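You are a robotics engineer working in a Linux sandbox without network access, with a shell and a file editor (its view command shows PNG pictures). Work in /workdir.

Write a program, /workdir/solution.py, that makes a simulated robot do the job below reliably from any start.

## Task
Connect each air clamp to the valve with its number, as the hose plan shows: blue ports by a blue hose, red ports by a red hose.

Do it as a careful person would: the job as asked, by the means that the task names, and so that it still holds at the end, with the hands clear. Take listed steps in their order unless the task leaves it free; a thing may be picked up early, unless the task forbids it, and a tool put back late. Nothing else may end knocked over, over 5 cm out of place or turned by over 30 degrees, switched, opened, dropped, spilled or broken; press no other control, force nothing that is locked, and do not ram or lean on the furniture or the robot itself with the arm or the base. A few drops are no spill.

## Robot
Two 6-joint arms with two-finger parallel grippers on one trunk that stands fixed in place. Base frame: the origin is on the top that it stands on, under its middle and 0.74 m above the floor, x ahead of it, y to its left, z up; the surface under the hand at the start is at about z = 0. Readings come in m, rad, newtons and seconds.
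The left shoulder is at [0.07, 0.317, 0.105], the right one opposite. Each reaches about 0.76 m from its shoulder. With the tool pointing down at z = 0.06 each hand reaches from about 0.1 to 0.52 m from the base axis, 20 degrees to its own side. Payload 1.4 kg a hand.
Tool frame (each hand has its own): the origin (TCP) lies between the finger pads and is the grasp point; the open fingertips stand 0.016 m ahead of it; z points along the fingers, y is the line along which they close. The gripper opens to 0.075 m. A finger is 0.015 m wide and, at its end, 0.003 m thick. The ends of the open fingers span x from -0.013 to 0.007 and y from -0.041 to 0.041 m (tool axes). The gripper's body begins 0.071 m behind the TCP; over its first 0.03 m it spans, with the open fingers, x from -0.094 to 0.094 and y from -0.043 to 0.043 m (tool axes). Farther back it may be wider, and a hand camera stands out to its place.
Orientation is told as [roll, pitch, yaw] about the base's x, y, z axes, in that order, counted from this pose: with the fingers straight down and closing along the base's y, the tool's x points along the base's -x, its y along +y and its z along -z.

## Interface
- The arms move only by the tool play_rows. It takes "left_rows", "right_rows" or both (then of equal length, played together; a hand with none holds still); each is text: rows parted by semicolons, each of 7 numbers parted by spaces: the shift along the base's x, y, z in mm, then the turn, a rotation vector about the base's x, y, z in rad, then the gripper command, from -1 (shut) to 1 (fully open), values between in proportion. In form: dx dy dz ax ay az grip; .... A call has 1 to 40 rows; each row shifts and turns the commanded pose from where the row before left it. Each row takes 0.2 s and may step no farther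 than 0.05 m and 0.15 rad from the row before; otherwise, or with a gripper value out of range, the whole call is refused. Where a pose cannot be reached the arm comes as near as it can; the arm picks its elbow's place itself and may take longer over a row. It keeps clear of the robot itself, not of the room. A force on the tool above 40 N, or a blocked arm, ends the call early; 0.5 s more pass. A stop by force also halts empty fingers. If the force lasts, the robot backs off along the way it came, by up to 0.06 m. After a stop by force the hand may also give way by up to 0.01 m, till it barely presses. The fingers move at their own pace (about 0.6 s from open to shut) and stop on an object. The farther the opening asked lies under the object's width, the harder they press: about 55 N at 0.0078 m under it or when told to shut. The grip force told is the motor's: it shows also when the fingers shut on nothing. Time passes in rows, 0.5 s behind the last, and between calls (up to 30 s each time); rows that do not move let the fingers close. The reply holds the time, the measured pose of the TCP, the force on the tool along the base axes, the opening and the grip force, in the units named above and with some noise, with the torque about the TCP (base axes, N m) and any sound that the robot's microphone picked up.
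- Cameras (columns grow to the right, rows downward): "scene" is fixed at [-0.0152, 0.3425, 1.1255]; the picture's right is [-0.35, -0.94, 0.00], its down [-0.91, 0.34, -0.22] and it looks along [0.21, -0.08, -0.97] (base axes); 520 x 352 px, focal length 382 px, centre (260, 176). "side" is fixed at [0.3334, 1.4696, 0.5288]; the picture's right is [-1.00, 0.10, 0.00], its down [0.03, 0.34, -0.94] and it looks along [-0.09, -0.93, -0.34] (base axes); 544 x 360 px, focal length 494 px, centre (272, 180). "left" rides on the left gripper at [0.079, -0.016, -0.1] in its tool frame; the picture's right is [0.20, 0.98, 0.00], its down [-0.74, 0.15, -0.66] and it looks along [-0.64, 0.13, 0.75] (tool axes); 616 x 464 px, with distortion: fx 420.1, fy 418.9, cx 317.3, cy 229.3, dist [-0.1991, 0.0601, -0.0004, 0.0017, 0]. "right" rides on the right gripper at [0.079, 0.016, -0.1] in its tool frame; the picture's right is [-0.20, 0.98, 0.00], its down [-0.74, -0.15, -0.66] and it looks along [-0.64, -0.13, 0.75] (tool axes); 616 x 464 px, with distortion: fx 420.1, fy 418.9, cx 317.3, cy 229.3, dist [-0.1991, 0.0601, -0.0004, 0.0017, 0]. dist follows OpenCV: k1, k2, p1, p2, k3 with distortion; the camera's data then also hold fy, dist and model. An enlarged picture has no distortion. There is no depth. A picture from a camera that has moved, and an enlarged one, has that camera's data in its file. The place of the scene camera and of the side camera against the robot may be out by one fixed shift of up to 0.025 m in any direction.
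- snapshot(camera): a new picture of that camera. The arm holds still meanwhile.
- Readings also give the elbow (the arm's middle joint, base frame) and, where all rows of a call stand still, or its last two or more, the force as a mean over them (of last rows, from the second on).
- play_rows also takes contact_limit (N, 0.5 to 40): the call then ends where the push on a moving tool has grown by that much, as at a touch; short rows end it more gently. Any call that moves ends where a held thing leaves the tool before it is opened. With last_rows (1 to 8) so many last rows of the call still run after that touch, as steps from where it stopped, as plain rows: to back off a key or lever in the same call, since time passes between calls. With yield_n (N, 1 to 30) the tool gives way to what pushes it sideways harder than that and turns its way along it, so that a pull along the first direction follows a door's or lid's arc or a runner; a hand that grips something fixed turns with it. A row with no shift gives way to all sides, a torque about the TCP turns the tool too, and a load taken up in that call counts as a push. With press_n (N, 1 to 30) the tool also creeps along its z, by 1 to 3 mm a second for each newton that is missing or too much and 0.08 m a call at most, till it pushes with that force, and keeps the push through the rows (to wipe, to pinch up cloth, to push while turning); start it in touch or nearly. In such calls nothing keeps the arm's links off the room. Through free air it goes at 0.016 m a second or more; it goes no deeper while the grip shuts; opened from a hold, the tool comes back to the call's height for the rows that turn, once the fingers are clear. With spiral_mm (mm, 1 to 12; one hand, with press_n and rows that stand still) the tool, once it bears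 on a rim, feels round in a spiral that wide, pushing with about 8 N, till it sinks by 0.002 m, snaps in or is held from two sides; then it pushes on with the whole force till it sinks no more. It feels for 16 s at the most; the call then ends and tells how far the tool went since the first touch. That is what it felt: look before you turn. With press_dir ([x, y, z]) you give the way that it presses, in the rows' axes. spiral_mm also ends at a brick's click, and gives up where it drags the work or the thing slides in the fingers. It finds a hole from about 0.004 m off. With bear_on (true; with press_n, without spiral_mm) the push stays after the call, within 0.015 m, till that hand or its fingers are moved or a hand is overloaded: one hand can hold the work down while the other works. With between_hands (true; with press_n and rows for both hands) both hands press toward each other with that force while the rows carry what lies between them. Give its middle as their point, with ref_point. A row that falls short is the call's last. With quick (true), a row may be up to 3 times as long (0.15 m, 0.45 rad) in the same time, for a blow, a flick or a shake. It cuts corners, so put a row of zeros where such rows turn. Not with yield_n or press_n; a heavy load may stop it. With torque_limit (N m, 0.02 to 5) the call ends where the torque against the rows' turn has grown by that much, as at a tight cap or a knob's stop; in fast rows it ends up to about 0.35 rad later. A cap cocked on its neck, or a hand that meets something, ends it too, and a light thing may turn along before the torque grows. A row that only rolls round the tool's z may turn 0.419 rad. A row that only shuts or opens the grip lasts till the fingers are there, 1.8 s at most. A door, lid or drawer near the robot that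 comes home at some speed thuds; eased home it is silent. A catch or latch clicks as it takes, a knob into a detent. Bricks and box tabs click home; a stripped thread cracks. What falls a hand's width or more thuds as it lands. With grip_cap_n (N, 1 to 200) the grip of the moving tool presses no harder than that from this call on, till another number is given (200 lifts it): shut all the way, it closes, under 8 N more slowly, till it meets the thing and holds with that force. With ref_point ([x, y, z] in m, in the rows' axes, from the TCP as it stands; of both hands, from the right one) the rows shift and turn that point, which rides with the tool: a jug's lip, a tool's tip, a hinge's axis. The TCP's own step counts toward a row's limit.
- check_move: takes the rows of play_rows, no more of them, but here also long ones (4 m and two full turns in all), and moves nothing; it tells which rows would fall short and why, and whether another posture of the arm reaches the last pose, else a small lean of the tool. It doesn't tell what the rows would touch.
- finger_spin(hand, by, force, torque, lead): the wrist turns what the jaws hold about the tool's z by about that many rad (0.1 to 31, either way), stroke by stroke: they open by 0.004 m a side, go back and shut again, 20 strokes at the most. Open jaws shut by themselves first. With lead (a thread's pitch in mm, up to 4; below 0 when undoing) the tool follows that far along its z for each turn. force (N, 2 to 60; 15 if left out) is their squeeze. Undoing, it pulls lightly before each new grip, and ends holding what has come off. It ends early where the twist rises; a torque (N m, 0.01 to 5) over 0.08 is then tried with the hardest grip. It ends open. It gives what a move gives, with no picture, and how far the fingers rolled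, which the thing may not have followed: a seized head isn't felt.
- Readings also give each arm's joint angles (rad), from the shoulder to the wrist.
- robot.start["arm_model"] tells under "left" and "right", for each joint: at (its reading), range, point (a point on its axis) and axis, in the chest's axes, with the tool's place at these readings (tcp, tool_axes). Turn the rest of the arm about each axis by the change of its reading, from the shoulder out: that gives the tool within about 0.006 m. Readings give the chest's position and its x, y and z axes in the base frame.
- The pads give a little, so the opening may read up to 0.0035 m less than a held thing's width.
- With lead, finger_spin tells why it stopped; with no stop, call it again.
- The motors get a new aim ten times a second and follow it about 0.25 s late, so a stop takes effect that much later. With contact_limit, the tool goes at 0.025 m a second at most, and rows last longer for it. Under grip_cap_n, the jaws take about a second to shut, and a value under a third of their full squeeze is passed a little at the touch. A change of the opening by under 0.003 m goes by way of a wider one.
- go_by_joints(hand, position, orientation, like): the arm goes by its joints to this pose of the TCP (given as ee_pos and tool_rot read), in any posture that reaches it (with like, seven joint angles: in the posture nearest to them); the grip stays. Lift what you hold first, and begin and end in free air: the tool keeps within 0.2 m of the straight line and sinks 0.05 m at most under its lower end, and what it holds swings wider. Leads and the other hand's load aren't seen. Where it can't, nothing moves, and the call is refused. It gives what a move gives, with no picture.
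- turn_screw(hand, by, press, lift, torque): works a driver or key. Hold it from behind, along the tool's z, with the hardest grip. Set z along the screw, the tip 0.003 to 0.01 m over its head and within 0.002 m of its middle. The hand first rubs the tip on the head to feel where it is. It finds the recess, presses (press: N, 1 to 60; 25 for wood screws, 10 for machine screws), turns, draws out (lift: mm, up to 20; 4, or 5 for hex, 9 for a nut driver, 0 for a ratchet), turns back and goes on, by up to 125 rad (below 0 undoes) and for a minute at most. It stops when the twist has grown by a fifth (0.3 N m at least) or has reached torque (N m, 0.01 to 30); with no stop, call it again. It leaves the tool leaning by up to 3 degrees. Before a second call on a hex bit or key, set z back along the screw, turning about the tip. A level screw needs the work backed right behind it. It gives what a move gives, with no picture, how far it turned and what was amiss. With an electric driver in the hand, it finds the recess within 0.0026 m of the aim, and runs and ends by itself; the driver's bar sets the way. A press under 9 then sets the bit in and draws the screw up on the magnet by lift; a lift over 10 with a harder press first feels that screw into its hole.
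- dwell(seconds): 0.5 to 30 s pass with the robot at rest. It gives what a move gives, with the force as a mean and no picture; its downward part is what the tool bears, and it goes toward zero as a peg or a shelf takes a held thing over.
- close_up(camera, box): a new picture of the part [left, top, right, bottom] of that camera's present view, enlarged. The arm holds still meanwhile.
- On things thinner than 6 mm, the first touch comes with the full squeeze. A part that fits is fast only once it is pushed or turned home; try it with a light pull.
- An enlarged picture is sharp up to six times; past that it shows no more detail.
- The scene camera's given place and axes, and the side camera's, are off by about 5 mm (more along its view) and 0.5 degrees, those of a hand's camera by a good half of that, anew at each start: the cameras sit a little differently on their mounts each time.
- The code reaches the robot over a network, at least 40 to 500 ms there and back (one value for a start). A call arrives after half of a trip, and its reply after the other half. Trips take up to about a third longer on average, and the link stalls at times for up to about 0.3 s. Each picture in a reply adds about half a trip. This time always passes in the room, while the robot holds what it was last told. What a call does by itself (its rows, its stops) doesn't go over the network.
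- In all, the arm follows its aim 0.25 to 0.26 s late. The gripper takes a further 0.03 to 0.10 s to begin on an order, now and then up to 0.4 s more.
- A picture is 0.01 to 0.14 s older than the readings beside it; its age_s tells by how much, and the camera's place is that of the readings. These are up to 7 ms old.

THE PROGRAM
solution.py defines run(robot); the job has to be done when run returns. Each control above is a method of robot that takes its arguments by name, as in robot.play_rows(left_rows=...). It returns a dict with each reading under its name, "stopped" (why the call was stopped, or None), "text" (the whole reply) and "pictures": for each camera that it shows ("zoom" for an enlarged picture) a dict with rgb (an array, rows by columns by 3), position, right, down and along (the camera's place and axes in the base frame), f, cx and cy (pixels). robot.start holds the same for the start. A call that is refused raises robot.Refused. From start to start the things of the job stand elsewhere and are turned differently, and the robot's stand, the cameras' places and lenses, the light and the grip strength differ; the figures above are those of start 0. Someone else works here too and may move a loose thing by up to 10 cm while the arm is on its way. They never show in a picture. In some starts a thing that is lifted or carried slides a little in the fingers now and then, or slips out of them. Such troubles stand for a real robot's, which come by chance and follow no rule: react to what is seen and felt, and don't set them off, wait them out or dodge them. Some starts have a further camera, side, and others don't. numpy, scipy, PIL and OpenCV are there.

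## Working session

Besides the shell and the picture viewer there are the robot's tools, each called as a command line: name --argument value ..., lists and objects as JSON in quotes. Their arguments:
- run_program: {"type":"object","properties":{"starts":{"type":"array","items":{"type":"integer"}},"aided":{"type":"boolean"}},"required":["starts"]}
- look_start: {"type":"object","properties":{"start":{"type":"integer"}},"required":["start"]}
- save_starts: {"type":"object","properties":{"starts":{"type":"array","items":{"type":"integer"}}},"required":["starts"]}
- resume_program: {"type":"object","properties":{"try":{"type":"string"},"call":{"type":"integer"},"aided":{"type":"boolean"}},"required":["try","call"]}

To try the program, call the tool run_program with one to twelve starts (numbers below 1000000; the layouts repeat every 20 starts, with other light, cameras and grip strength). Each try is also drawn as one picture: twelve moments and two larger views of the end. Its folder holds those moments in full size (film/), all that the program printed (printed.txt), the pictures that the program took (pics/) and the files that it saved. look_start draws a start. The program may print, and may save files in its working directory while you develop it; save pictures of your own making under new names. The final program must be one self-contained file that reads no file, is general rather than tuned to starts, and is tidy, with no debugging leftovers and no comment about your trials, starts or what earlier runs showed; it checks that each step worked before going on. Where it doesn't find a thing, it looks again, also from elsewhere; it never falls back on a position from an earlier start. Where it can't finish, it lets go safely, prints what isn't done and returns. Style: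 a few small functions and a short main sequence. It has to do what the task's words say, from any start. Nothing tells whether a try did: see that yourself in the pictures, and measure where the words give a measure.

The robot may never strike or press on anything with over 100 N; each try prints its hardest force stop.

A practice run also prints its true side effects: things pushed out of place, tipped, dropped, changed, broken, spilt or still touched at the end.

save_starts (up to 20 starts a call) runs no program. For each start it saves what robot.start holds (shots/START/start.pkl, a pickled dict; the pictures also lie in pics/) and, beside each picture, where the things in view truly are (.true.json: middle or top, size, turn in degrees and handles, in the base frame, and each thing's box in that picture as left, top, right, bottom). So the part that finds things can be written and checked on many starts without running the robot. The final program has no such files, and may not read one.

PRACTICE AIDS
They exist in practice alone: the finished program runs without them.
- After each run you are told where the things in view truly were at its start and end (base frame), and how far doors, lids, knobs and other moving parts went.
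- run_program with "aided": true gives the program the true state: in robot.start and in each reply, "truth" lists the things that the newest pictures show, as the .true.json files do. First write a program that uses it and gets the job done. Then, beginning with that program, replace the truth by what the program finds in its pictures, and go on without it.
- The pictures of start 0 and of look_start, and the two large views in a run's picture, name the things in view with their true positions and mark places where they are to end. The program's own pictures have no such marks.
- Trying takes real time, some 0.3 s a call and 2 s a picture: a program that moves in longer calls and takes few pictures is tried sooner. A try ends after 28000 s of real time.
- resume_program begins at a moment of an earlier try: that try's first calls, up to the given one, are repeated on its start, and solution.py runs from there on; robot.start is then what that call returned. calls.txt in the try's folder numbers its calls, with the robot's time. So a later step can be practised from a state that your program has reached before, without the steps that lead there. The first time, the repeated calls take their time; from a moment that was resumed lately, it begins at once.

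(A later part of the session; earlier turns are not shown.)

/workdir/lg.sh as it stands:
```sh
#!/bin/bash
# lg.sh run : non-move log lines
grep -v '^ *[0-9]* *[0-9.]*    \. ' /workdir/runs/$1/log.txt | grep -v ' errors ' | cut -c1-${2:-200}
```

run_program --starts '[237,238,239,240,241,243,244,245,266,255,256,247]' --aided true

```text
start 237: the program ran to its end; ended at 1349 s after 833 calls; force stops 0; side effects: none; picture: runs/046_start237/film.png
truly, at the start (base frame, m): blue clamp hose middle [0.188, 0.616, 0.003]; blue hose plug middle [0.201, 0.502, 0.007], turned -163.0 degrees; blue hose plug middle [0.24, 0.514, 0.007], turned -163.0 degrees; red clamp hose middle [0.335, 0.649, 0.003]; red hose plug middle [0.303, 0.539, 0.007], turned 174.0 degrees; red hose plug middle [0.342, 0.535, 0.007], turned 174.0 degrees; blue clamp hose middle [0.444, 0.604, 0.003]; blue hose plug middle [0.391, 0.503, 0.007], turned 162.0 degrees; blue hose plug middle [0.429, 0.49, 0.007], turned 162.0 degrees; red clamp hose middle [0.548, 0.618, 0.003]; red hose plug middle [0.504, 0.512, 0.007], turned 167.0 degrees; red hose plug middle [0.543, 0.503, 0.007], turned 167.0 degrees; blue clamp hose middle [0.137, -0.03, 0.003]; blue hose plug middle [0.128, 0.084, 0.007], turned -6.0 degrees; blue hose plug middle [0.168, 0.08, 0.007], turned -6.0 degrees; red clamp hose middle [0.28, -0.105, 0.003]
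truly, at the end (base frame, m): blue clamp hose middle [0.386, 0.376, 0.087]; blue hose plug middle [0.466, 0.282, 0.055], turned 129.0 degrees; blue hose plug middle [0.265, 0.377, 0.056], turned 92.0 degrees; red clamp hose middle [0.472, 0.393, 0.064]; red hose plug middle [0.365, 0.41, 0.055], turned 91.0 degrees; blue clamp hose middle [0.449, 0.315, 0.082]; blue hose plug middle [0.466, 0.346, 0.055], turned 5.0 degrees; blue hose plug middle [0.365, 0.377, 0.055], turned 31.0 degrees; red clamp hose middle [0.378, 0.327, 0.068]; red hose plug middle [0.499, 0.282, 0.055], turned -50.0 degrees; red hose plug middle [0.265, 0.41, 0.055], turned 100.0 degrees; blue clamp hose middle [0.39, 0.14, 0.108]; blue hose plug middle [0.467, 0.218, 0.055], turned 78.0 degrees; blue hose plug middle [0.265, 0.123, 0.055], turned -61.0 degrees; red clamp hose middle [0.41, 0.153, 0.066]; red hose plug middle [0.499, 0.154, 0.055], turned 45.0 degrees
valve 2, blue port: the plug slipped out of the fingers
valve 2, blue port: its plug does not sit well between the fingers
All eight hoses are connected.
c1b:55 v1b:55 | c1r:55 v1r:55 | c2b:56 v2b:55 | c2r:55 v2r:55 | c3b:55 v3b:55

start 238: the program ran to its end; ended at 1274 s after 748 calls; force stops 0; side effects: none; picture: runs/046_start238/film.png
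truly, at the start (base frame, m): blue clamp hose middle [0.23, 0.606, 0.003]; blue hose plug middle [0.178, 0.504, 0.007], turned 163.0 degrees; blue hose plug middle [0.216, 0.492, 0.007], turned 163.0 degrees; red clamp hose middle [0.332, 0.628, 0.003]; red hose plug middle [0.304, 0.517, 0.007], turned 176.0 degrees; red hose plug middle [0.344, 0.514, 0.007], turned 176.0 degrees; blue clamp hose middle [0.41, 0.637, 0.003]; blue hose plug middle [0.394, 0.524, 0.007], turned -178.0 degrees; blue hose plug middle [0.434, 0.525, 0.007], turned -178.0 degrees; red clamp hose middle [0.562, 0.639, 0.003]; red hose plug middle [0.512, 0.536, 0.007], turned 164.0 degrees; red hose plug middle [0.551, 0.525, 0.007], turned 164.0 degrees; blue clamp hose middle [0.166, -0.025, 0.003]; blue hose plug middle [0.11, 0.075, 0.007], turned 19.0 degrees; blue hose plug middle [0.148, 0.088, 0.007], turned 19.0 degrees; red clamp hose middle [0.29, -0.146, 0.003]
truly, at the end (base frame, m): blue clamp hose middle [0.389, 0.313, 0.078]; blue hose plug middle [0.467, 0.282, 0.055], turned -18.0 degrees; red clamp hose middle [0.456, 0.42, 0.105]; blue clamp hose middle [0.449, 0.313, 0.084]; blue hose plug middle [0.466, 0.346, 0.055], turned 18.0 degrees; red clamp hose middle [0.394, 0.33, 0.086]; red hose plug middle [0.499, 0.282, 0.055], turned -25.0 degrees; blue clamp hose middle [0.388, 0.144, 0.108]; blue hose plug middle [0.466, 0.218, 0.055], turned 109.0 degrees; blue hose plug middle [0.265, 0.123, 0.055], turned -56.0 degrees; red clamp hose middle [0.463, 0.083, 0.079]; red hose plug middle [0.499, 0.154, 0.055], turned 43.0 degrees; red hose plug middle [0.365, 0.09, 0.055], turned -10.0 degrees; blue clamp hose middle [0.429, 0.2, 0.103]; blue hose plug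 middle [0.466, 0.154, 0.056], turned 135.0 degrees; blue hose plug middle [0.365, 0.123, 0.055], turned -25.0 degrees
clamp 3, red port: the fingers did not close on the plug
All eight hoses are connected.
c1b:55 v1b:55 | c1r:55 v1r:55 | c2b:55 v2b:55 | c2r:55 v2r:55 | c3b:55 v3b:55 | c4b:55 v4b:56 | c4r:55 v4r:55

start 239: the program ran to its end; ended at 1251 s after 675 calls; force stops 0; side effects: none; picture: runs/046_start239/film.png
truly, at the start (base frame, m): blue clamp hose middle [0.126, 0.586, 0.003]; blue hose plug middle [0.126, 0.471, 0.007], turned -170.0 degrees; blue hose plug middle [0.166, 0.479, 0.007], turned -170.0 degrees; red clamp hose middle [0.294, 0.601, 0.003]; red hose plug middle [0.301, 0.486, 0.007], turned -167.0 degrees; red hose plug middle [0.34, 0.495, 0.007], turned -167.0 degrees; blue clamp hose middle [0.412, 0.628, 0.003]; blue hose plug middle [0.388, 0.516, 0.007], turned 178.0 degrees; blue hose plug middle [0.428, 0.515, 0.007], turned 178.0 degrees; red clamp hose middle [0.558, 0.609, 0.003]; red hose plug middle [0.545, 0.495, 0.007], turned -177.0 degrees; red hose plug middle [0.585, 0.498, 0.007], turned -177.0 degrees; blue clamp hose middle [0.204, -0.064, 0.003]; blue hose plug middle [0.127, 0.021, 0.007], turned 32.0 degrees; blue hose plug middle [0.16, 0.042, 0.007], turned 33.0 degrees; red clamp hose middle [0.318, -0.1, 0.004]
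truly, at the end (base frame, m): blue clamp hose middle [0.395, 0.368, 0.109]; blue hose plug middle [0.467, 0.282, 0.055], turned -20.0 degrees; blue hose plug middle [0.265, 0.378, 0.055], turned 101.0 degrees; red clamp hose middle [0.463, 0.424, 0.076]; red hose plug middle [0.499, 0.346, 0.055], turned 6.0 degrees; red hose plug middle [0.365, 0.41, 0.055], turned 94.0 degrees; blue clamp hose middle [0.446, 0.413, 0.112]; blue hose plug middle [0.466, 0.346, 0.055], turned 8.0 degrees; blue hose plug middle [0.365, 0.377, 0.055], turned 84.0 degrees; red clamp hose middle [0.398, 0.373, 0.117]; red hose plug middle [0.265, 0.41, 0.055], turned 130.0 degrees; red hose plug middle [0.499, 0.282, 0.055], turned 95.0 degrees; blue clamp hose middle [0.45, 0.116, 0.072]; blue hose plug middle [0.365, 0.123, 0.055], turned -19.0 degrees; blue hose plug middle [0.466, 0.154, 0.055], turned -106.0 degrees; red clamp hose middle [0.414, 0.112, 0.111]
All eight hoses are connected.
c1b:55 v1b:55 | c1r:55 v1r:55 | c2b:55 v2b:55 | c2r:55 v2r:55 | c4b:55 v4b:55

start 240: the program ran to its end; ended at 1588 s after 890 calls; force stops 1, the hardest at 42 N; side effects: none; picture: runs/046_start240/film.png
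truly, at the start (base frame, m): blue clamp hose middle [0.164, 0.512, 0.003]; blue hose plug middle [0.128, 0.403, 0.007], turned 172.0 degrees; blue hose plug middle [0.168, 0.398, 0.007], turned 172.0 degrees; red clamp hose middle [0.336, 0.607, 0.003]; red hose plug middle [0.293, 0.501, 0.007], turned 165.0 degrees; red hose plug middle [0.333, 0.493, 0.007], turned 169.0 degrees; blue clamp hose middle [0.402, 0.596, 0.003]; blue hose plug middle [0.386, 0.484, 0.007], turned 178.0 degrees; blue hose plug middle [0.424, 0.482, 0.007], turned -177.0 degrees; red clamp hose middle [0.52, 0.646, 0.003]; red hose plug middle [0.472, 0.542, 0.007], turned 165.0 degrees; red hose plug middle [0.511, 0.532, 0.007], turned 165.0 degrees; blue clamp hose middle [0.209, -0.124, 0.003]; blue hose plug middle [0.162, -0.021, 0.007], turned 16.0 degrees; blue hose plug middle [0.2, -0.008, 0.007], turned 15.0 degrees; red clamp hose middle [0.294, -0.137, 0.003]
truly, at the end (base frame, m): blue clamp hose middle [0.369, 0.306, 0.075]; blue hose plug middle [0.466, 0.282, 0.055], turned 10.0 degrees; blue hose plug middle [0.265, 0.377, 0.055], turned 99.0 degrees; red clamp hose middle [0.462, 0.423, 0.098]; red hose plug middle [0.499, 0.346, 0.056], turned 8.0 degrees; red hose plug middle [0.365, 0.41, 0.055], turned 89.0 degrees; blue clamp hose middle [0.462, 0.339, 0.083]; blue hose plug middle [0.466, 0.347, 0.055], turned 40.0 degrees; blue hose plug middle [0.365, 0.377, 0.055], turned 86.0 degrees; red clamp hose middle [0.371, 0.314, 0.079]; red hose plug middle [0.499, 0.282, 0.055], turned -22.0 degrees; red hose plug middle [0.265, 0.41, 0.055], turned 99.0 degrees; blue clamp hose middle [0.398, 0.15, 0.088]; blue hose plug middle [0.467, 0.218, 0.055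], turned 78.0 degrees; blue hose plug middle [0.265, 0.123, 0.056], turned -59.0 degrees; red clamp hose middle [0.415, 0.076, 0.082]
clamp 4, red port: the plug does not sit well between the fingers
All eight hoses are connected.
c1b:55 v1b:55 | c1r:55 v1r:56 | c2b:55 v2b:55 | c2r:55 v2r:55 | c3b:56 v3b:55

start 241: the program ran to its end; ended at 1814 s after 1288 calls; force stops 2, the hardest at 44 N; side effects: none; picture: runs/046_start241/film.png
truly, at the start (base frame, m): blue clamp hose middle [0.193, 0.622, 0.003]; blue hose plug middle [0.148, 0.516, 0.007], turned 167.0 degrees; blue hose plug middle [0.187, 0.507, 0.007], turned 167.0 degrees; red clamp hose middle [0.38, 0.618, 0.004]; red hose plug middle [0.303, 0.532, 0.007], turned 153.0 degrees; red hose plug middle [0.34, 0.51, 0.007], turned 147.0 degrees; blue clamp hose middle [0.392, 0.64, 0.005]; blue hose plug middle [0.393, 0.524, 0.007], turned -171.0 degrees; blue hose plug middle [0.432, 0.534, 0.007], turned -168.0 degrees; red clamp hose middle [0.51, 0.636, 0.003]; red hose plug middle [0.487, 0.524, 0.007], turned 178.0 degrees; red hose plug middle [0.527, 0.523, 0.007], turned 178.0 degrees; blue clamp hose middle [0.182, 0.022, 0.003]; blue hose plug middle [0.097, 0.099, 0.007], turned 38.0 degrees; blue hose plug middle [0.129, 0.123, 0.007], turned 38.0 degrees; red clamp hose middle [0.336, -0.107, 0.003]
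truly, at the end (base frame, m): blue clamp hose middle [0.396, 0.33, 0.075]; blue hose plug middle [0.465, 0.281, 0.056], turned -16.0 degrees; blue hose plug middle [0.265, 0.377, 0.055], turned 100.0 degrees; red clamp hose middle [0.422, 0.442, 0.075]; red hose plug middle [0.499, 0.346, 0.058], turned -43.0 degrees; red hose plug middle [0.365, 0.41, 0.055], turned 98.0 degrees; blue clamp hose middle [0.414, 0.411, 0.081]; blue hose plug middle [0.466, 0.346, 0.055], turned -56.0 degrees; blue hose plug middle [0.365, 0.377, 0.055], turned 144.0 degrees; red clamp hose middle [0.397, 0.333, 0.074]; red hose plug middle [0.499, 0.282, 0.055], turned -83.0 degrees; red hose plug middle [0.265, 0.41, 0.055], turned 98.0 degrees; blue clamp hose middle [0.341, 0.155, 0.095]; blue hose plug middle [0.265, 0.122, 0.055], turned 60.0 degrees; blue hose plug middle [0.466, 0.218, 0.055], turned -69.0 degrees; red clamp hose middle [0.431, 0.089, 0.069]
valve 1, blue port: its plug could not be picked up
valve 4, blue port: its plug could not be picked up
valve 4, blue port: its plug could not be picked up
clamp 4, red port: the plug does not sit well between the fingers
clamp 4, red port: the plug does not sit well between the fingers
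All eight hoses are connected.
c1b:55 v1b:55 | c1r:55 v1r:58 | c2b:55 v2b:56 | c2r:55 v2r:55 | c3b:55 v3b:55

start 243: the program ran to its end; ended at 1153 s after 730 calls; force stops 1, the hardest at 40 N; side effects: none; picture: runs/046_start243/film.png
truly, at the start (base frame, m): blue clamp hose middle [0.116, 0.59, 0.003]; blue hose plug middle [0.161, 0.484, 0.007], turned -147.0 degrees; blue hose plug middle [0.195, 0.506, 0.007], turned -147.0 degrees; red clamp hose middle [0.298, 0.653, 0.003]; red hose plug middle [0.272, 0.541, 0.007], turned 177.0 degrees; red hose plug middle [0.312, 0.539, 0.007], turned 177.0 degrees; blue clamp hose middle [0.385, 0.615, 0.003]; blue hose plug middle [0.394, 0.5, 0.007], turned -165.0 degrees; blue hose plug middle [0.433, 0.511, 0.007], turned -165.0 degrees; red clamp hose middle [0.55, 0.615, 0.003]; red hose plug middle [0.531, 0.502, 0.007], turned -179.0 degrees; red hose plug middle [0.571, 0.502, 0.007], turned -179.0 degrees; blue clamp hose middle [0.199, -0.129, 0.003]; blue hose plug middle [0.165, -0.02, 0.007], turned 7.0 degrees; blue hose plug middle [0.205, -0.015, 0.007], turned 7.0 degrees; red clamp hose middle [0.307, -0.141, 0.003]
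truly, at the end (base frame, m): blue clamp hose middle [0.399, 0.342, 0.084]; blue hose plug middle [0.467, 0.282, 0.055], turned 10.0 degrees; blue hose plug middle [0.265, 0.377, 0.055], turned 100.0 degrees; red clamp hose middle [0.472, 0.396, 0.066]; red hose plug middle [0.499, 0.346, 0.055], turned 5.0 degrees; red hose plug middle [0.365, 0.41, 0.055], turned 92.0 degrees; blue clamp hose middle [0.462, 0.346, 0.084]; blue hose plug middle [0.466, 0.345, 0.057], turned 4.0 degrees; blue hose plug middle [0.365, 0.377, 0.055], turned 84.0 degrees; red clamp hose middle [0.375, 0.334, 0.115]; red hose plug middle [0.499, 0.282, 0.055], turned -24.0 degrees; red hose plug middle [0.265, 0.41, 0.055], turned 99.0 degrees; blue clamp hose middle [0.378, 0.183, 0.09]; blue hose plug middle [0.467, 0.218, 0.055], turned 113.0 degrees; blue hose plug middle [0.265, 0.123, 0.055], turned 9.0 degrees; red clamp hose middle [0.46, 0.079, 0.089]
clamp 4, red port: the plug does not sit well between the fingers
All eight hoses are connected.
c1b:55 v1b:57 | c1r:55 v1r:55 | c2b:55 v2b:55 | c2r:55 v2r:55 | c3b:55 v3b:55

start 244: the program ran to its end; ended at 1278 s after 791 calls; force stops 0; side effects: none; picture: runs/046_start244/film.png
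truly, at the start (base frame, m): blue clamp hose middle [0.078, 0.551, 0.003]; blue hose plug middle [0.099, 0.438, 0.007], turned -159.0 degrees; blue hose plug middle [0.136, 0.452, 0.007], turned -159.0 degrees; red clamp hose middle [0.261, 0.61, 0.003]; red hose plug middle [0.296, 0.501, 0.007], turned -152.0 degrees; red hose plug middle [0.331, 0.519, 0.007], turned -152.0 degrees; blue clamp hose middle [0.393, 0.613, 0.003]; blue hose plug middle [0.391, 0.499, 0.007], turned -171.0 degrees; blue hose plug middle [0.43, 0.505, 0.007], turned -171.0 degrees; red clamp hose middle [0.506, 0.64, 0.003]; red hose plug middle [0.5, 0.526, 0.007], turned -173.0 degrees; red hose plug middle [0.54, 0.531, 0.007], turned -173.0 degrees; blue clamp hose middle [0.118, -0.096, 0.003]; blue hose plug middle [0.133, 0.018, 0.007], turned -17.0 degrees; blue hose plug middle [0.171, 0.006, 0.007], turned -17.0 degrees; red clamp hose middle [0.266, -0.14, 0.003]
truly, at the end (base frame, m): blue clamp hose middle [0.404, 0.356, 0.119]; blue hose plug middle [0.466, 0.282, 0.055], turned 12.0 degrees; blue hose plug middle [0.266, 0.377, 0.057], turned 100.0 degrees; red clamp hose middle [0.431, 0.388, 0.132]; red hose plug middle [0.499, 0.346, 0.055], turned 8.0 degrees; red hose plug middle [0.365, 0.41, 0.055], turned 95.0 degrees; blue clamp hose middle [0.423, 0.362, 0.137]; blue hose plug middle [0.466, 0.346, 0.055], turned 7.0 degrees; blue hose plug middle [0.365, 0.377, 0.055], turned 30.0 degrees; red clamp hose middle [0.389, 0.349, 0.121]; red hose plug middle [0.499, 0.282, 0.055], turned -17.0 degrees; red hose plug middle [0.265, 0.41, 0.055], turned 99.0 degrees; blue clamp hose middle [0.39, 0.129, 0.097]; blue hose plug middle [0.466, 0.218, 0.055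], turned 77.0 degrees; blue hose plug middle [0.265, 0.122, 0.055], turned -41.0 degrees; red clamp hose middle [0.479, 0.133, 0.088]
valve 1, blue port: the plug does not sit well between the fingers
valve 3, red port: the plug slipped out of the fingers
All eight hoses are connected.
c1b:55 v1b:55 | c1r:55 v1r:55 | c2b:57 v2b:55 | c2r:55 v2r:55 | c3b:55 v3b:55

start 245: the program ran to its end; ended at 1436 s after 966 calls; force stops 1, the hardest at 42 N; side effects: none; picture: runs/046_start245/film.png
truly, at the start (base frame, m): blue clamp hose middle [0.11, 0.578, 0.003]; blue hose plug middle [0.115, 0.464, 0.007], turned -168.0 degrees; blue hose plug middle [0.154, 0.472, 0.007], turned -168.0 degrees; red clamp hose middle [0.332, 0.653, 0.003]; red hose plug middle [0.301, 0.543, 0.007], turned 172.0 degrees; red hose plug middle [0.332, 0.539, 0.007], turned 172.0 degrees; blue clamp hose middle [0.396, 0.613, 0.003]; blue hose plug middle [0.394, 0.499, 0.007], turned -175.0 degrees; blue hose plug middle [0.434, 0.505, 0.007], turned -167.0 degrees; red clamp hose middle [0.573, 0.618, 0.003]; red hose plug middle [0.518, 0.517, 0.007], turned 161.0 degrees; red hose plug middle [0.556, 0.504, 0.007], turned 161.0 degrees; blue clamp hose middle [0.168, -0.036, 0.003]; blue hose plug middle [0.11, 0.063, 0.007], turned 20.0 degrees; blue hose plug middle [0.148, 0.076, 0.007], turned 20.0 degrees; red clamp hose middle [0.261, -0.103, 0.003]
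truly, at the end (base frame, m): blue clamp hose middle [0.368, 0.293, 0.064]; blue hose plug middle [0.467, 0.282, 0.055], turned -24.0 degrees; blue hose plug middle [0.265, 0.377, 0.055], turned 99.0 degrees; red clamp hose middle [0.468, 0.409, 0.069]; red hose plug middle [0.499, 0.346, 0.055], turned 7.0 degrees; red hose plug middle [0.365, 0.41, 0.055], turned 96.0 degrees; blue clamp hose middle [0.455, 0.324, 0.087]; blue hose plug middle [0.466, 0.346, 0.055], turned -31.0 degrees; blue hose plug middle [0.365, 0.377, 0.055], turned 84.0 degrees; red clamp hose middle [0.383, 0.33, 0.069]; red hose plug middle [0.499, 0.282, 0.055], turned -38.0 degrees; red hose plug middle [0.265, 0.41, 0.055], turned 99.0 degrees; blue clamp hose middle [0.391, 0.141, 0.114]; blue hose plug middle [0.465, 0.218, 0.055], turned 110.0 degrees; blue hose plug middle [0.265, 0.123, 0.055], turned -62.0 degrees; red clamp hose middle [0.453, 0.079, 0.07]
valve 1, blue port: the plug is not seen between the fingers
valve 2, blue port: the plug is not seen between the fingers
valve 4, blue port: the plug is not where it was
All eight hoses are connected.
c1b:55 v1b:55 | c1r:55 v1r:55 | c2b:55 v2b:55 | c2r:55 v2r:55 | c3b:55 v3b:55

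start 266: the program ran to its end; ended at 1181 s after 780 calls; force stops 1, the hardest at 42 N; side effects: none; picture: runs/046_start266/film.png
truly, at the start (base frame, m): blue clamp hose middle [0.288, 0.632, 0.005]; blue hose plug middle [0.214, 0.543, 0.007], turned 152.0 degrees; blue hose plug middle [0.248, 0.526, 0.007], turned 150.0 degrees; red clamp hose middle [0.316, 0.621, 0.005]; red hose plug middle [0.313, 0.509, 0.007], turned -175.0 degrees; red hose plug middle [0.336, 0.508, 0.007], turned -176.0 degrees; blue clamp hose middle [0.389, 0.624, 0.003]; blue hose plug middle [0.377, 0.51, 0.007], turned -176.0 degrees; blue hose plug middle [0.417, 0.513, 0.007], turned -176.0 degrees; red clamp hose middle [0.577, 0.616, 0.003]; red hose plug middle [0.523, 0.516, 0.007], turned 162.0 degrees; red hose plug middle [0.561, 0.503, 0.007], turned 162.0 degrees; blue clamp hose middle [0.194, -0.108, 0.003]; blue hose plug middle [0.211, 0.005, 0.007], turned -19.0 degrees; blue hose plug middle [0.249, -0.007, 0.007], turned -19.0 degrees; red clamp hose middle [0.36, -0.131, 0.004]
truly, at the end (base frame, m): blue clamp hose middle [0.368, 0.302, 0.076]; blue hose plug middle [0.467, 0.282, 0.055], turned -22.0 degrees; red clamp hose middle [0.457, 0.345, 0.072]; blue clamp hose middle [0.457, 0.392, 0.076]; red clamp hose middle [0.369, 0.313, 0.08]; red hose plug middle [0.498, 0.282, 0.055], turned -23.0 degrees; blue clamp hose middle [0.395, 0.153, 0.087]; blue hose plug middle [0.466, 0.218, 0.055], turned 75.0 degrees; blue hose plug middle [0.265, 0.123, 0.055], turned -42.0 degrees; red clamp hose middle [0.451, 0.082, 0.056]; red hose plug middle [0.499, 0.154, 0.055], turned -13.0 degrees; red hose plug middle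 [0.365, 0.09, 0.055], turned -16.0 degrees; blue clamp hose middle [0.441, 0.102, 0.067]; blue hose plug middle [0.466, 0.154, 0.055], turned 77.0 degrees; blue hose plug middle [0.365, 0.123, 0.055], turned 52.0 degrees; red clamp hose middle [0.387, 0.142, 0.088]
valve 1, red port: the plug does not sit well between the fingers
clamp 3, red port: the plug is not seen between the fingers
All eight hoses are connected.
c1b:55 v1b:55 | c1r:55 v1r:55 | c2b:55 v2b:55 | c2r:55 v2r:55 | c3b:55 v3b:55 | c4b:55 v4b:55 | c4r:55 v4r:55

start 255: the program ran to its end; ended at 1355 s after 928 calls; force stops 3, the hardest at 44 N; side effects: none; picture: runs/046_start255/film.png
truly, at the start (base frame, m): blue clamp hose middle [0.247, 0.643, 0.003]; blue hose plug middle [0.196, 0.541, 0.007], turned 164.0 degrees; blue hose plug middle [0.235, 0.529, 0.007], turned 164.0 degrees; red clamp hose middle [0.324, 0.629, 0.003]; red hose plug middle [0.307, 0.516, 0.007], turned -179.0 degrees; red hose plug middle [0.347, 0.517, 0.007], turned -179.0 degrees; blue clamp hose middle [0.39, 0.609, 0.003]; blue hose plug middle [0.388, 0.494, 0.007], turned -171.0 degrees; blue hose plug middle [0.427, 0.501, 0.007], turned -171.0 degrees; red clamp hose middle [0.469, 0.634, 0.003]; red hose plug middle [0.497, 0.523, 0.007], turned -156.0 degrees; red hose plug middle [0.533, 0.539, 0.007], turned -156.0 degrees; blue clamp hose middle [0.191, -0.051, 0.003]; blue hose plug middle [0.123, 0.041, 0.007], turned 26.0 degrees; blue hose plug middle [0.159, 0.059, 0.007], turned 26.0 degrees; red clamp hose middle [0.402, -0.139, 0.004]
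truly, at the end (base frame, m): blue clamp hose middle [0.398, 0.345, 0.102]; blue hose plug middle [0.467, 0.282, 0.055], turned -18.0 degrees; blue hose plug middle [0.265, 0.377, 0.055], turned 106.0 degrees; red clamp hose middle [0.465, 0.419, 0.088]; red hose plug middle [0.499, 0.346, 0.055], turned 7.0 degrees; red hose plug middle [0.365, 0.41, 0.055], turned 91.0 degrees; blue clamp hose middle [0.465, 0.371, 0.115]; blue hose plug middle [0.466, 0.346, 0.055], turned 42.0 degrees; blue hose plug middle [0.365, 0.377, 0.055], turned 84.0 degrees; red clamp hose middle [0.388, 0.354, 0.114]; red hose plug middle [0.499, 0.282, 0.055], turned -22.0 degrees; red hose plug middle [0.266, 0.41, 0.055], turned 128.0 degrees; blue clamp hose middle [0.402, 0.16, 0.101]; blue hose plug middle [0.466, 0.218, 0.055], turned 75.0 degrees; blue hose plug middle [0.265, 0.123, 0.056], turned -41.0 degrees; red clamp hose middle [0.452, 0.077, 0.086]
valve 3, red port: the plug does not sit well between the fingers
All eight hoses are connected.
c1b:55 v1b:55 | c1r:55 v1r:55 | c2b:55 v2b:55 | c2r:55 v2r:55 | c3b:56 v3b:55

start 256: the program ran to its end; ended at 1929 s after 1282 calls; force stops 2, the hardest at 44 N; side effects: none; picture: runs/046_start256/film.png
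truly, at the start (base frame, m): blue clamp hose middle [0.23, 0.63, 0.004]; blue hose plug middle [0.175, 0.531, 0.007], turned 158.0 degrees; blue hose plug middle [0.215, 0.515, 0.007], turned 165.0 degrees; red clamp hose middle [0.263, 0.629, 0.005]; red hose plug middle [0.285, 0.519, 0.007], turned -160.0 degrees; red hose plug middle [0.328, 0.531, 0.007], turned -153.0 degrees; blue clamp hose middle [0.396, 0.655, 0.003]; blue hose plug middle [0.391, 0.541, 0.007], turned -172.0 degrees; blue hose plug middle [0.431, 0.546, 0.007], turned -172.0 degrees; red clamp hose middle [0.494, 0.619, 0.003]; red hose plug middle [0.507, 0.505, 0.007], turned -163.0 degrees; red hose plug middle [0.546, 0.516, 0.007], turned -163.0 degrees; blue clamp hose middle [0.128, 0.023, 0.003]; blue hose plug middle [0.098, 0.133, 0.007], turned 5.0 degrees; blue hose plug middle [0.138, 0.137, 0.007], turned 5.0 degrees; red clamp hose middle [0.285, -0.155, 0.003]
truly, at the end (base frame, m): blue clamp hose middle [0.389, 0.349, 0.09]; blue hose plug middle [0.466, 0.282, 0.055], turned 158.0 degrees; red clamp hose middle [0.435, 0.388, 0.078]; red hose plug middle [0.499, 0.346, 0.055], turned 20.0 degrees; blue clamp hose middle [0.383, 0.404, 0.104]; blue hose plug middle [0.365, 0.377, 0.055], turned 72.0 degrees; blue hose plug middle [0.466, 0.346, 0.057], turned -123.0 degrees; red clamp hose middle [0.4, 0.372, 0.086]; red hose plug middle [0.499, 0.282, 0.055], turned -73.0 degrees; red hose plug middle [0.265, 0.41, 0.055], turned 126.0 degrees; blue clamp hose middle [0.128, 0.023, 0.003]; blue hose plug middle [0.098, 0.133, 0.007], turned 5.0 degrees; blue hose plug middle [0.138, 0.137, 0.007], turned 5.0 degrees; red clamp hose middle [0.448, 0.078, 0.087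]; red hose plug middle [0.499, 0.154, 0.055], turned 44.0 degrees; red hose plug middle [0.365, 0.09, 0.055], turned -54.0 degrees
clamp 2, blue port: the plug does not sit well between the fingers
valve 2, blue port: its plug could not be picked up
clamp 1, blue port: its plug could not be picked up
clamp 3, red port: the plug slipped out of the fingers
Not connected: clamp 3 blue, valve 3 blue
(-217,-113,7) (-257,-117,7) | c1b:55 v1b:57 | c1r:55 v1r:55 | c2b:55 v2b:55 | c2r:55 v2r:55 | c4r:55 v4r:55

start 247: the program ran to its end; ended at 1050 s after 728 calls; force stops 0; side effects: none; picture: runs/046_start247/film.png
truly, at the start (base frame, m): blue clamp hose middle [0.13, 0.597, 0.003]; blue hose plug middle [0.119, 0.483, 0.007], turned -176.0 degrees; blue hose plug middle [0.159, 0.486, 0.007], turned -176.0 degrees; red clamp hose middle [0.315, 0.661, 0.003]; red hose plug middle [0.307, 0.547, 0.007], turned -174.0 degrees; red hose plug middle [0.347, 0.551, 0.007], turned -174.0 degrees; blue clamp hose middle [0.41, 0.633, 0.003]; blue hose plug middle [0.387, 0.521, 0.007], turned 179.0 degrees; blue hose plug middle [0.427, 0.52, 0.007], turned 179.0 degrees; red clamp hose middle [0.471, 0.655, 0.003]; red hose plug middle [0.481, 0.541, 0.007], turned -165.0 degrees; red hose plug middle [0.519, 0.551, 0.007], turned -165.0 degrees; blue clamp hose middle [0.161, -0.022, 0.003]; blue hose plug middle [0.124, 0.087, 0.007], turned 8.0 degrees; blue hose plug middle [0.164, 0.093, 0.007], turned 8.0 degrees; red clamp hose middle [0.308, -0.099, 0.003]
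truly, at the end (base frame, m): blue clamp hose middle [0.399, 0.343, 0.083]; red clamp hose middle [0.47, 0.4, 0.066]; red hose plug middle [0.498, 0.346, 0.055], turned 1.0 degrees; red hose plug middle [0.365, 0.41, 0.055], turned 90.0 degrees; blue clamp hose middle [0.449, 0.409, 0.093]; blue hose plug middle [0.466, 0.346, 0.055], turned 4.0 degrees; blue hose plug middle [0.366, 0.377, 0.055], turned 85.0 degrees; red clamp hose middle [0.375, 0.336, 0.108]; red hose plug middle [0.499, 0.282, 0.055], turned -21.0 degrees; red hose plug middle [0.266, 0.41, 0.055], turned 130.0 degrees; blue clamp hose middle [0.397, 0.17, 0.077]; blue hose plug middle [0.467, 0.218, 0.055], turned 77.0 degrees; blue hose plug middle [0.265, 0.123, 0.055], turned -56.0 degrees; red clamp hose middle [0.45, 0.075, 0.106]; red hose plug middle [0.499, 0.154, 0.055], turned 14.0 degrees; red hose plug middle [0.365, 0.09, 0.055], turned -48.0 degrees
All eight hoses are connected.
c1b:55 v1b:55 | c1r:55 v1r:55 | c2b:55 v2b:55 | c2r:55 v2r:55 | c3b:55 v3b:55 | c4r:55 v4r:55
```

```bash
cd /workdir; python3 sm.py 046 | sed -E 's/ [cv][1-4][rb]@[0-9]+:\.+[pP]r?m?=( |$)/ /g; s/ [cv][1-4][rb]@[0-9]+:\.+[pP]r?m?=( |$)/ /g; s/ [cv][1-4][rb]@[0-9]+:\.+[pP]r?m?=( |$)/ /g; s/ [cv][1-4][rb]@[0-9]+:\.+[pP]r?m?=( |$)/ /g;s/ [cv][1-4][rb]@[0-9]+:\.+[pP]r?m?=( |$)/ /g'; grep -E "raised \{|DRAWN" runs/046*/log.txt | cut -c10-
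```

```text
046_start237 1347.2s  v2b@284:...pm<thud>[out of the fingers]=......T[close on the hose].....Prrr[well between the fingers]=!8...Pr=!5 
046_start238 1271.0s  v2r@203:...T...P= v2b@291:...p=!12 c3r@507:.pr[close on the plug]=.pr= 
046_start239 1247.3s  v4b@395:.....prr= 
046_start240 1584.2s  c4r@337:.pr[well between the fingers]=!6.p= v4r@399:....p[close on the plug]...T...pr= v4b@525:...T....P=!5= v3r@639:...P[close on the plug]...T...P<STOP704>m<STOP730>mm= 
046_start241 1813.2s  v1b@112:...T<STOP127>[stopped on its way][not be picked up]=...p= v2r@236:...T...p= v2b@318:...p<STOP348>= v4b@488:...T[close on the hose]...T.....T<STOP540>[stopped on its way][not be picked up]=......T<POP585>[not be picked up] v4b@646:=......T......p[close on the plug]......T<POP729>...prr= c4r@809:....p[well between the fingers]=.....p[down beside the plug]......T......prr[well between the fingers]=....pr= v3b@1102:....pr=<POP1156><STOP1156><thud> v1r@1213:=!3 
046_start243 1150.6s  v1b@105:...prm== c4r@316:.pr[well between the fingers]=.p= c3b@613:.p<STOP639>= 
046_start244 1275.7s  v1b@103:....pr[well between the fingers]=...p= v4b@461:...pmm= c3r@511:.P<STOP535>mr= v3r@579:....P[out of the fingers]=....p[close on the plug]....T...p= 
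046_start245 1434.4s  v1b@124:....pr[seen between the fingers]=...pmm= v2r@282:...T...Pm= v2b@383:...prm=<STOP458>m<POP461>m[seen between the fingers]=....prm= v4b@707:...p[not where it was]=...p= 
046_start247 1049.1s  v4b@396:...T[close on the hose]...T[close on the hose]...[is out of reach]...T...P[seen between the fingers]...P= 
046_start255 1354.0s  v1b@123:....pr=m<POP183>= c4b@428:.p[seen between the fingers].p= v4b@479:......T...P= c3r@538:.pr<STOP563><STOP565><POP566>= v4b@591:.....<thud>.T[close on the hose]....p= v3r@654:...P=!4<STOP692>m<POP696>mmmm[well between the fingers]=...p= c4b@905:=!3
046_start256 1928.3s  v2r@199:......T[close on the hose]...p= c2b@253:..p[well between the fingers]<STOP276><POP279> v1b@296:...p[close on the plug]....T.....P[seen between the fingers]....pm= c2b@418:=..prm= v2b@480:.....T......T<STOP523>[stopped on its way][not be picked up]=....[not where it was]....T[close on the hose]...pr= c4b@712:<POP714><thud>.pr= c1b@773:......T<POP792>[not be picked up]=......T[close on the hose]......T...[not where it was].....T......T...prm= c2b@988:=....pr= v4b@1044:...T[close on the hose]...T....P= c3r@1120:.pr<thud>[out of the fingers]=.p= v3r@1180:...T...p[close on the plug]....T...p=
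046_start266 1179.9s  v1r@46:...pr[well between the fingers]=...p= c2b@262:.p[down beside the plug]....T.p= c4b@453:.p<STOP475>mm= c3r@566:.pr[seen between the fingers]=.p= 
start241/log.txt:1200 1696.0 raised {('valve', 1, 'red')}
start245/log.txt: 462  708.5 DRAWN ('valve', 2, 'blue')
start255/log.txt: 184  270.6 DRAWN ('valve', 1, 'blue')
start255/log.txt: 696 1047.3 DRAWN ('valve', 3, 'red')
start255/log.txt: 905 1326.4 raised {('clamp', 4, 'blue')}
```

```bash
cd /workdir && for x in "241 1150 1160" "256 708 716" "256 268 281" "255 556 570" "241 124 131"; do set -- $x; echo == $1; awk -v a=$2 -v b=$3 '$1>=a && $1<=b' runs/046_start$1/log.txt | grep -E '   \. |ring|====|set down|tow|FAIL' | sed -E 's/ M \[[^]]*\]//' | cut -c1-135; done; for s in 241 243 244 255; do ./lg.sh 046_start$s | tail -40 | grep -E "rise|stand" | cut -c1-100 | awk '$3=="standing" || $7>1'; done
```

```text
== 241
1151 1656.1    . 7 p [ 97.8 -33.1  60.3] h200 b-52 F [0.5, 0.0, 19.9] w14.1 g60   
1152 1657.5    . 4 p [103.8 -33.8  70.1] h200 b-53 F [-1.5, 0.8, -0.2] w14.1 g60   
1153 1658.5    . 1 p [101.4 -35.1  67.8] h200 b-52 F [1.5, 0.3, 0.9] w25.9 g0 {'grip_cap_n': 200}  
1154 1659.6    . 3 p [ 66.1 -49.2  98. ] h199 b-53 F [1.8, -0.3, 0.4] w26.1 g0   
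1156 1661.8    . 6 p [ -8.9 -62.7 196.9] h209 b-64 F [0.7, -0.3, 1.0] w26.1 g0  stopped in row 6 (left hand): the force on the tool pas
1157 1663.0    . 1 p [-11.2 -63.2 193.8] h208 b-63 F [0.2, 0.5, 0.0] w74.8 g0   
1158 1666.2    . 12 p [-126.4 -103.8  204.6] h150 b-20 F [0.6, -0.3, -1.2] w74.8 g0   
== 256
 708 1058.4    . 4 p [137.5 -87.9  68.6] h134 b-56 F [-1.8, 0.7, 1.9] w14.4 g55   
 709 1059.5    . 1 p [134.9 -85.1  65.2] h135 b-54 F [-1.4, 0.6, 0.5] w26.1 g0 {'grip_cap_n': 200}  
 710 1060.7    . 3 p [111.  -57.3  94.6] h135 b-55 F [1.1, -1.2, -0.4] w26.1 g0   
 712 1062.8    . 6 p [ 36.9  26.6 178.3] h134 b-56 F [3.3, -1.6, -3.9] w26.1 g0   
 712 1062.8 ===== ('clamp', 4, 'blue')
 713 1064.4    . 1 p [ 40.6  27.  180.5] h133 b-57 F [1.9, 0.0, -1.4] w74.9 g0   left hand out of reach, approached as far as the arm c
 714 1068.7    . 18 p [ -18.8 -178.1  200.8] h32 b19 F [0.1, 2.1, -0.3] w74.9 g0   heard: pop, thud
 716 1072.1    . 11 p [  60.4 -279.8   53.9] h69 b-3 F [-2.7, 2.8, -0.6] w36.0 g0   
== 256
 268  408.7    . 27 p [-72.9  98.4 119. ] h260 b-40 F [6.7, -0.7, -0.8] w14.1 g54   
 269  410.5    . 6 p [-77.3 133.6  87.1] h260 b-43 F [7.0, -3.0, -2.1] w14.1 g54   
 270  411.5    . 2 p [-80.2 135.1  86.8] h260 b-42 F [10.6, -3.6, -0.8] w14.1 g54   
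 271  412.4    . 1 p [-83.  131.6  85.8] h260 b-42 F [10.3, -2.7, -1.5] w14.1 g54   
 272  413.2    . 1 p [-84.2 132.1  85.4] h260 b-42 F [12.8, -4.7, -1.8] w14.2 g54   
 273  413.2 ring ('clamp', 2, 'blue') h-100 b-42 [-6.71  2.33 -2.6 ] 0.68
 273  413.2 FAILED ('clamp', 2, 'blue') the plug does not sit well between the fingers
 276  417.0    . 22 p [-50.  167.7 172.6] h248 b-8 F [5.1, -2.2, -2.3] w14.1 g54  stopped in row 12 (left hand): the force on the tool 
 277  419.0    . 7 p [-82.9 132.9  96.9] h264 b-41 F [4.1, -1.1, -0.3] w14.1 g53   
 278  420.2    . 3 p [-91.8 121.3 108.6] h264 b-39 F [15.8, -3.9, -2.9] w14.2 g54   
 279  425.2    . 22 p [-116.3  219.    44.9] h257 b31 F [13.1, -4.4, 5.3] w12.4 g51   heard: pop
 280  427.3    . 2 p [-102.1  213.4   36.5] h262 b35 F [4.7, 0.6, 3.2] w12.4 g51 {'contact_limit': 6} stopped in row 2 (left hand): the
 281  429.2    . 1 p [-94.9 215.9  18.8] h262 b33 F [5.2, -1.2, 10.3] w12.4 g51 {'contact_limit': 9}  
 281  429.2 set down [-99.6 229.5  18.7] h-100 [  4.7 -13.6   0.1]
== 255
 556  823.1    . 1 p [  54.4 -254.6   19.8] h51 b33 F [2.0, -1.6, 0.8] w19.1 g0   
 558  824.4    . 2 p [  51.6 -256.2   20.4] h50 b33 F [3.3, 6.0, -2.3] w19.2 g0   
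 559  825.6    . 1 p [  51.8 -255.7   19.4] h50 b33 F [2.0, 7.0, 1.1] w19.2 g0 {'contact_limit': 6} stopped in row 1 (left hand): the f
 560  826.6    . 1 p [  51.8 -256.7   19.8] h50 b33 F [4.2, 1.2, 2.4] w13.8 g60 {'grip_cap_n': 200}  
 561  827.8    . 3 p [  47.1 -258.2   43.5] h52 b30 F [4.7, 10.4, -9.1] w13.8 g60   
 563  829.8    . 21 p [  40.2 -273.8   68.7] h58 b17 F [5.8, 9.5, -8.7] w13.8 g60  stopped in row 6 (left hand): the force on the tool 
 564  830.8    . 2 p [  44.4 -255.3   55.8] h53 b28 F [5.1, 8.1, -9.0] w13.8 g60   
 565  832.3    . 3 p [  20.4 -275.7   41.7] h53 b23 F [8.4, 13.6, -8.3] w13.8 g60  stopped in row 3 (left hand): the force on the tool 
 566  837.1    . 21 p [ -89.3 -120.1  132.3] h91 b-48 F [2.6, -0.5, 0.3] w13.8 g60   heard: pop
 567  838.9    . 6 p [ -90.5 -152.    96.7] h91 b-52 F [0.0, -1.0, 1.0] w13.8 g60   
 568  838.9 ring ('clamp', 3, 'red') h90 b-53 [-0.33 -0.49  0.45] 0.86
 569  840.1    . 1 p [ -90.9 -152.2   88.8] h90 b-53 F [-1.8, -0.6, -0.4] w13.8 g61   
 570  841.3    . 3 p [ -90.9 -152.4   81.6] h90 b-52 F [0.1, 0.4, -0.1] w13.8 g60   
== 241
 125  195.9    . 1 p [133.6 199.4  30.8] h193 b-16 F [-2.8, -0.2, 0.3] w28.0 g0 {'contact_limit': 6} stopped in row 1 (left hand): the 
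 126  198.6    . 1 p [133.4 199.4  29.2] h193 b-15 F [-2.9, -0.3, 0.7] w3.2 g13 {'grip_cap_n': 6}  
 126  198.6 tow to [-97.3 320.   25.2] h120
 127  204.8    . 26 p [-28.2 252.   53.7] h123 b-43 F [3.6, -5.8, 0.5] w3.4 g8  stopped in row 26 (left hand): the arm was blocked (han
 127  204.8 FAILED ('valve', 1, 'blue') the arm was stopped on its way
 130  205.9    . 1 p [-41.8 263.4  45.6] h121 b-38 F [-1.0, -0.2, 0.1] w30.7 g0 {'grip_cap_n': 200}  
 131  207.1    . 3 p [-42.  264.5  81.8] h121 b-37 F [-0.3, 0.3, -1.1] w30.7 g0   
 131  207.1 FAILED ('valve', 1, 'blue') its plug could not be picked up
1184 1681.8 rise ('valve', 1, 'red') 3.00 0.90 0.63
1188 1685.8 rise ('valve', 1, 'red') 3.00 0.90 0.65
1191 1688.3 rise ('valve', 1, 'red') 3.25 0.57 0.50
1194 1692.8 rise ('valve', 1, 'red') 2.75 0.89 0.54
1215 1720.8 standing ('valve', 1, 'red') [-0.56 -0.24  3.26] 0.29
1267 1791.8 standing ('clamp', 3, 'blue') [0.2  0.92 0.81] 0.46
 675 1091.8 standing ('valve', 3, 'blue') [-0.99 -0.92  0.29] 0.47
 681 1098.1 rise ('clamp', 4, 'blue') 3.75 0.53 0.36
 701 1117.3 rise ('valve', 1, 'blue') 1.50 0.25 0.77
 707 1170.8 standing ('clamp', 3, 'blue') [-0.33  0.17  0.2 ] 0.73
 742 1228.8 standing ('valve', 3, 'blue') [-1.23  0.07  0.41] 0.50
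 765 1248.6 rise ('clamp', 2, 'blue') 2.50 0.95 0.90
 771 1254.4 rise ('clamp', 2, 'blue') 1.25 0.82 0.86
 870 1301.5 standing ('valve', 3, 'blue') [-2.2   0.93 -0.83] 0.47
 875 1307.4 rise ('clamp', 3, 'blue') 1.25 0.94 0.88
 878 1307.4 rise ('clamp', 4, 'blue') 3.00 0.92 0.90
 881 1311.6 rise ('clamp', 4, 'blue') 3.00 0.91 0.63
 884 1313.6 rise ('clamp', 4, 'blue') 3.25 0.77 0.56
 887 1318.2 rise ('clamp', 4, 'blue') 2.75 0.95 0.94
 904 1326.4 rise ('clamp', 2, 'red') 1.25 0.90 0.82
 907 1331.7 standing ('clamp', 4, 'blue') [0.01 0.42 2.77] 0.28
```

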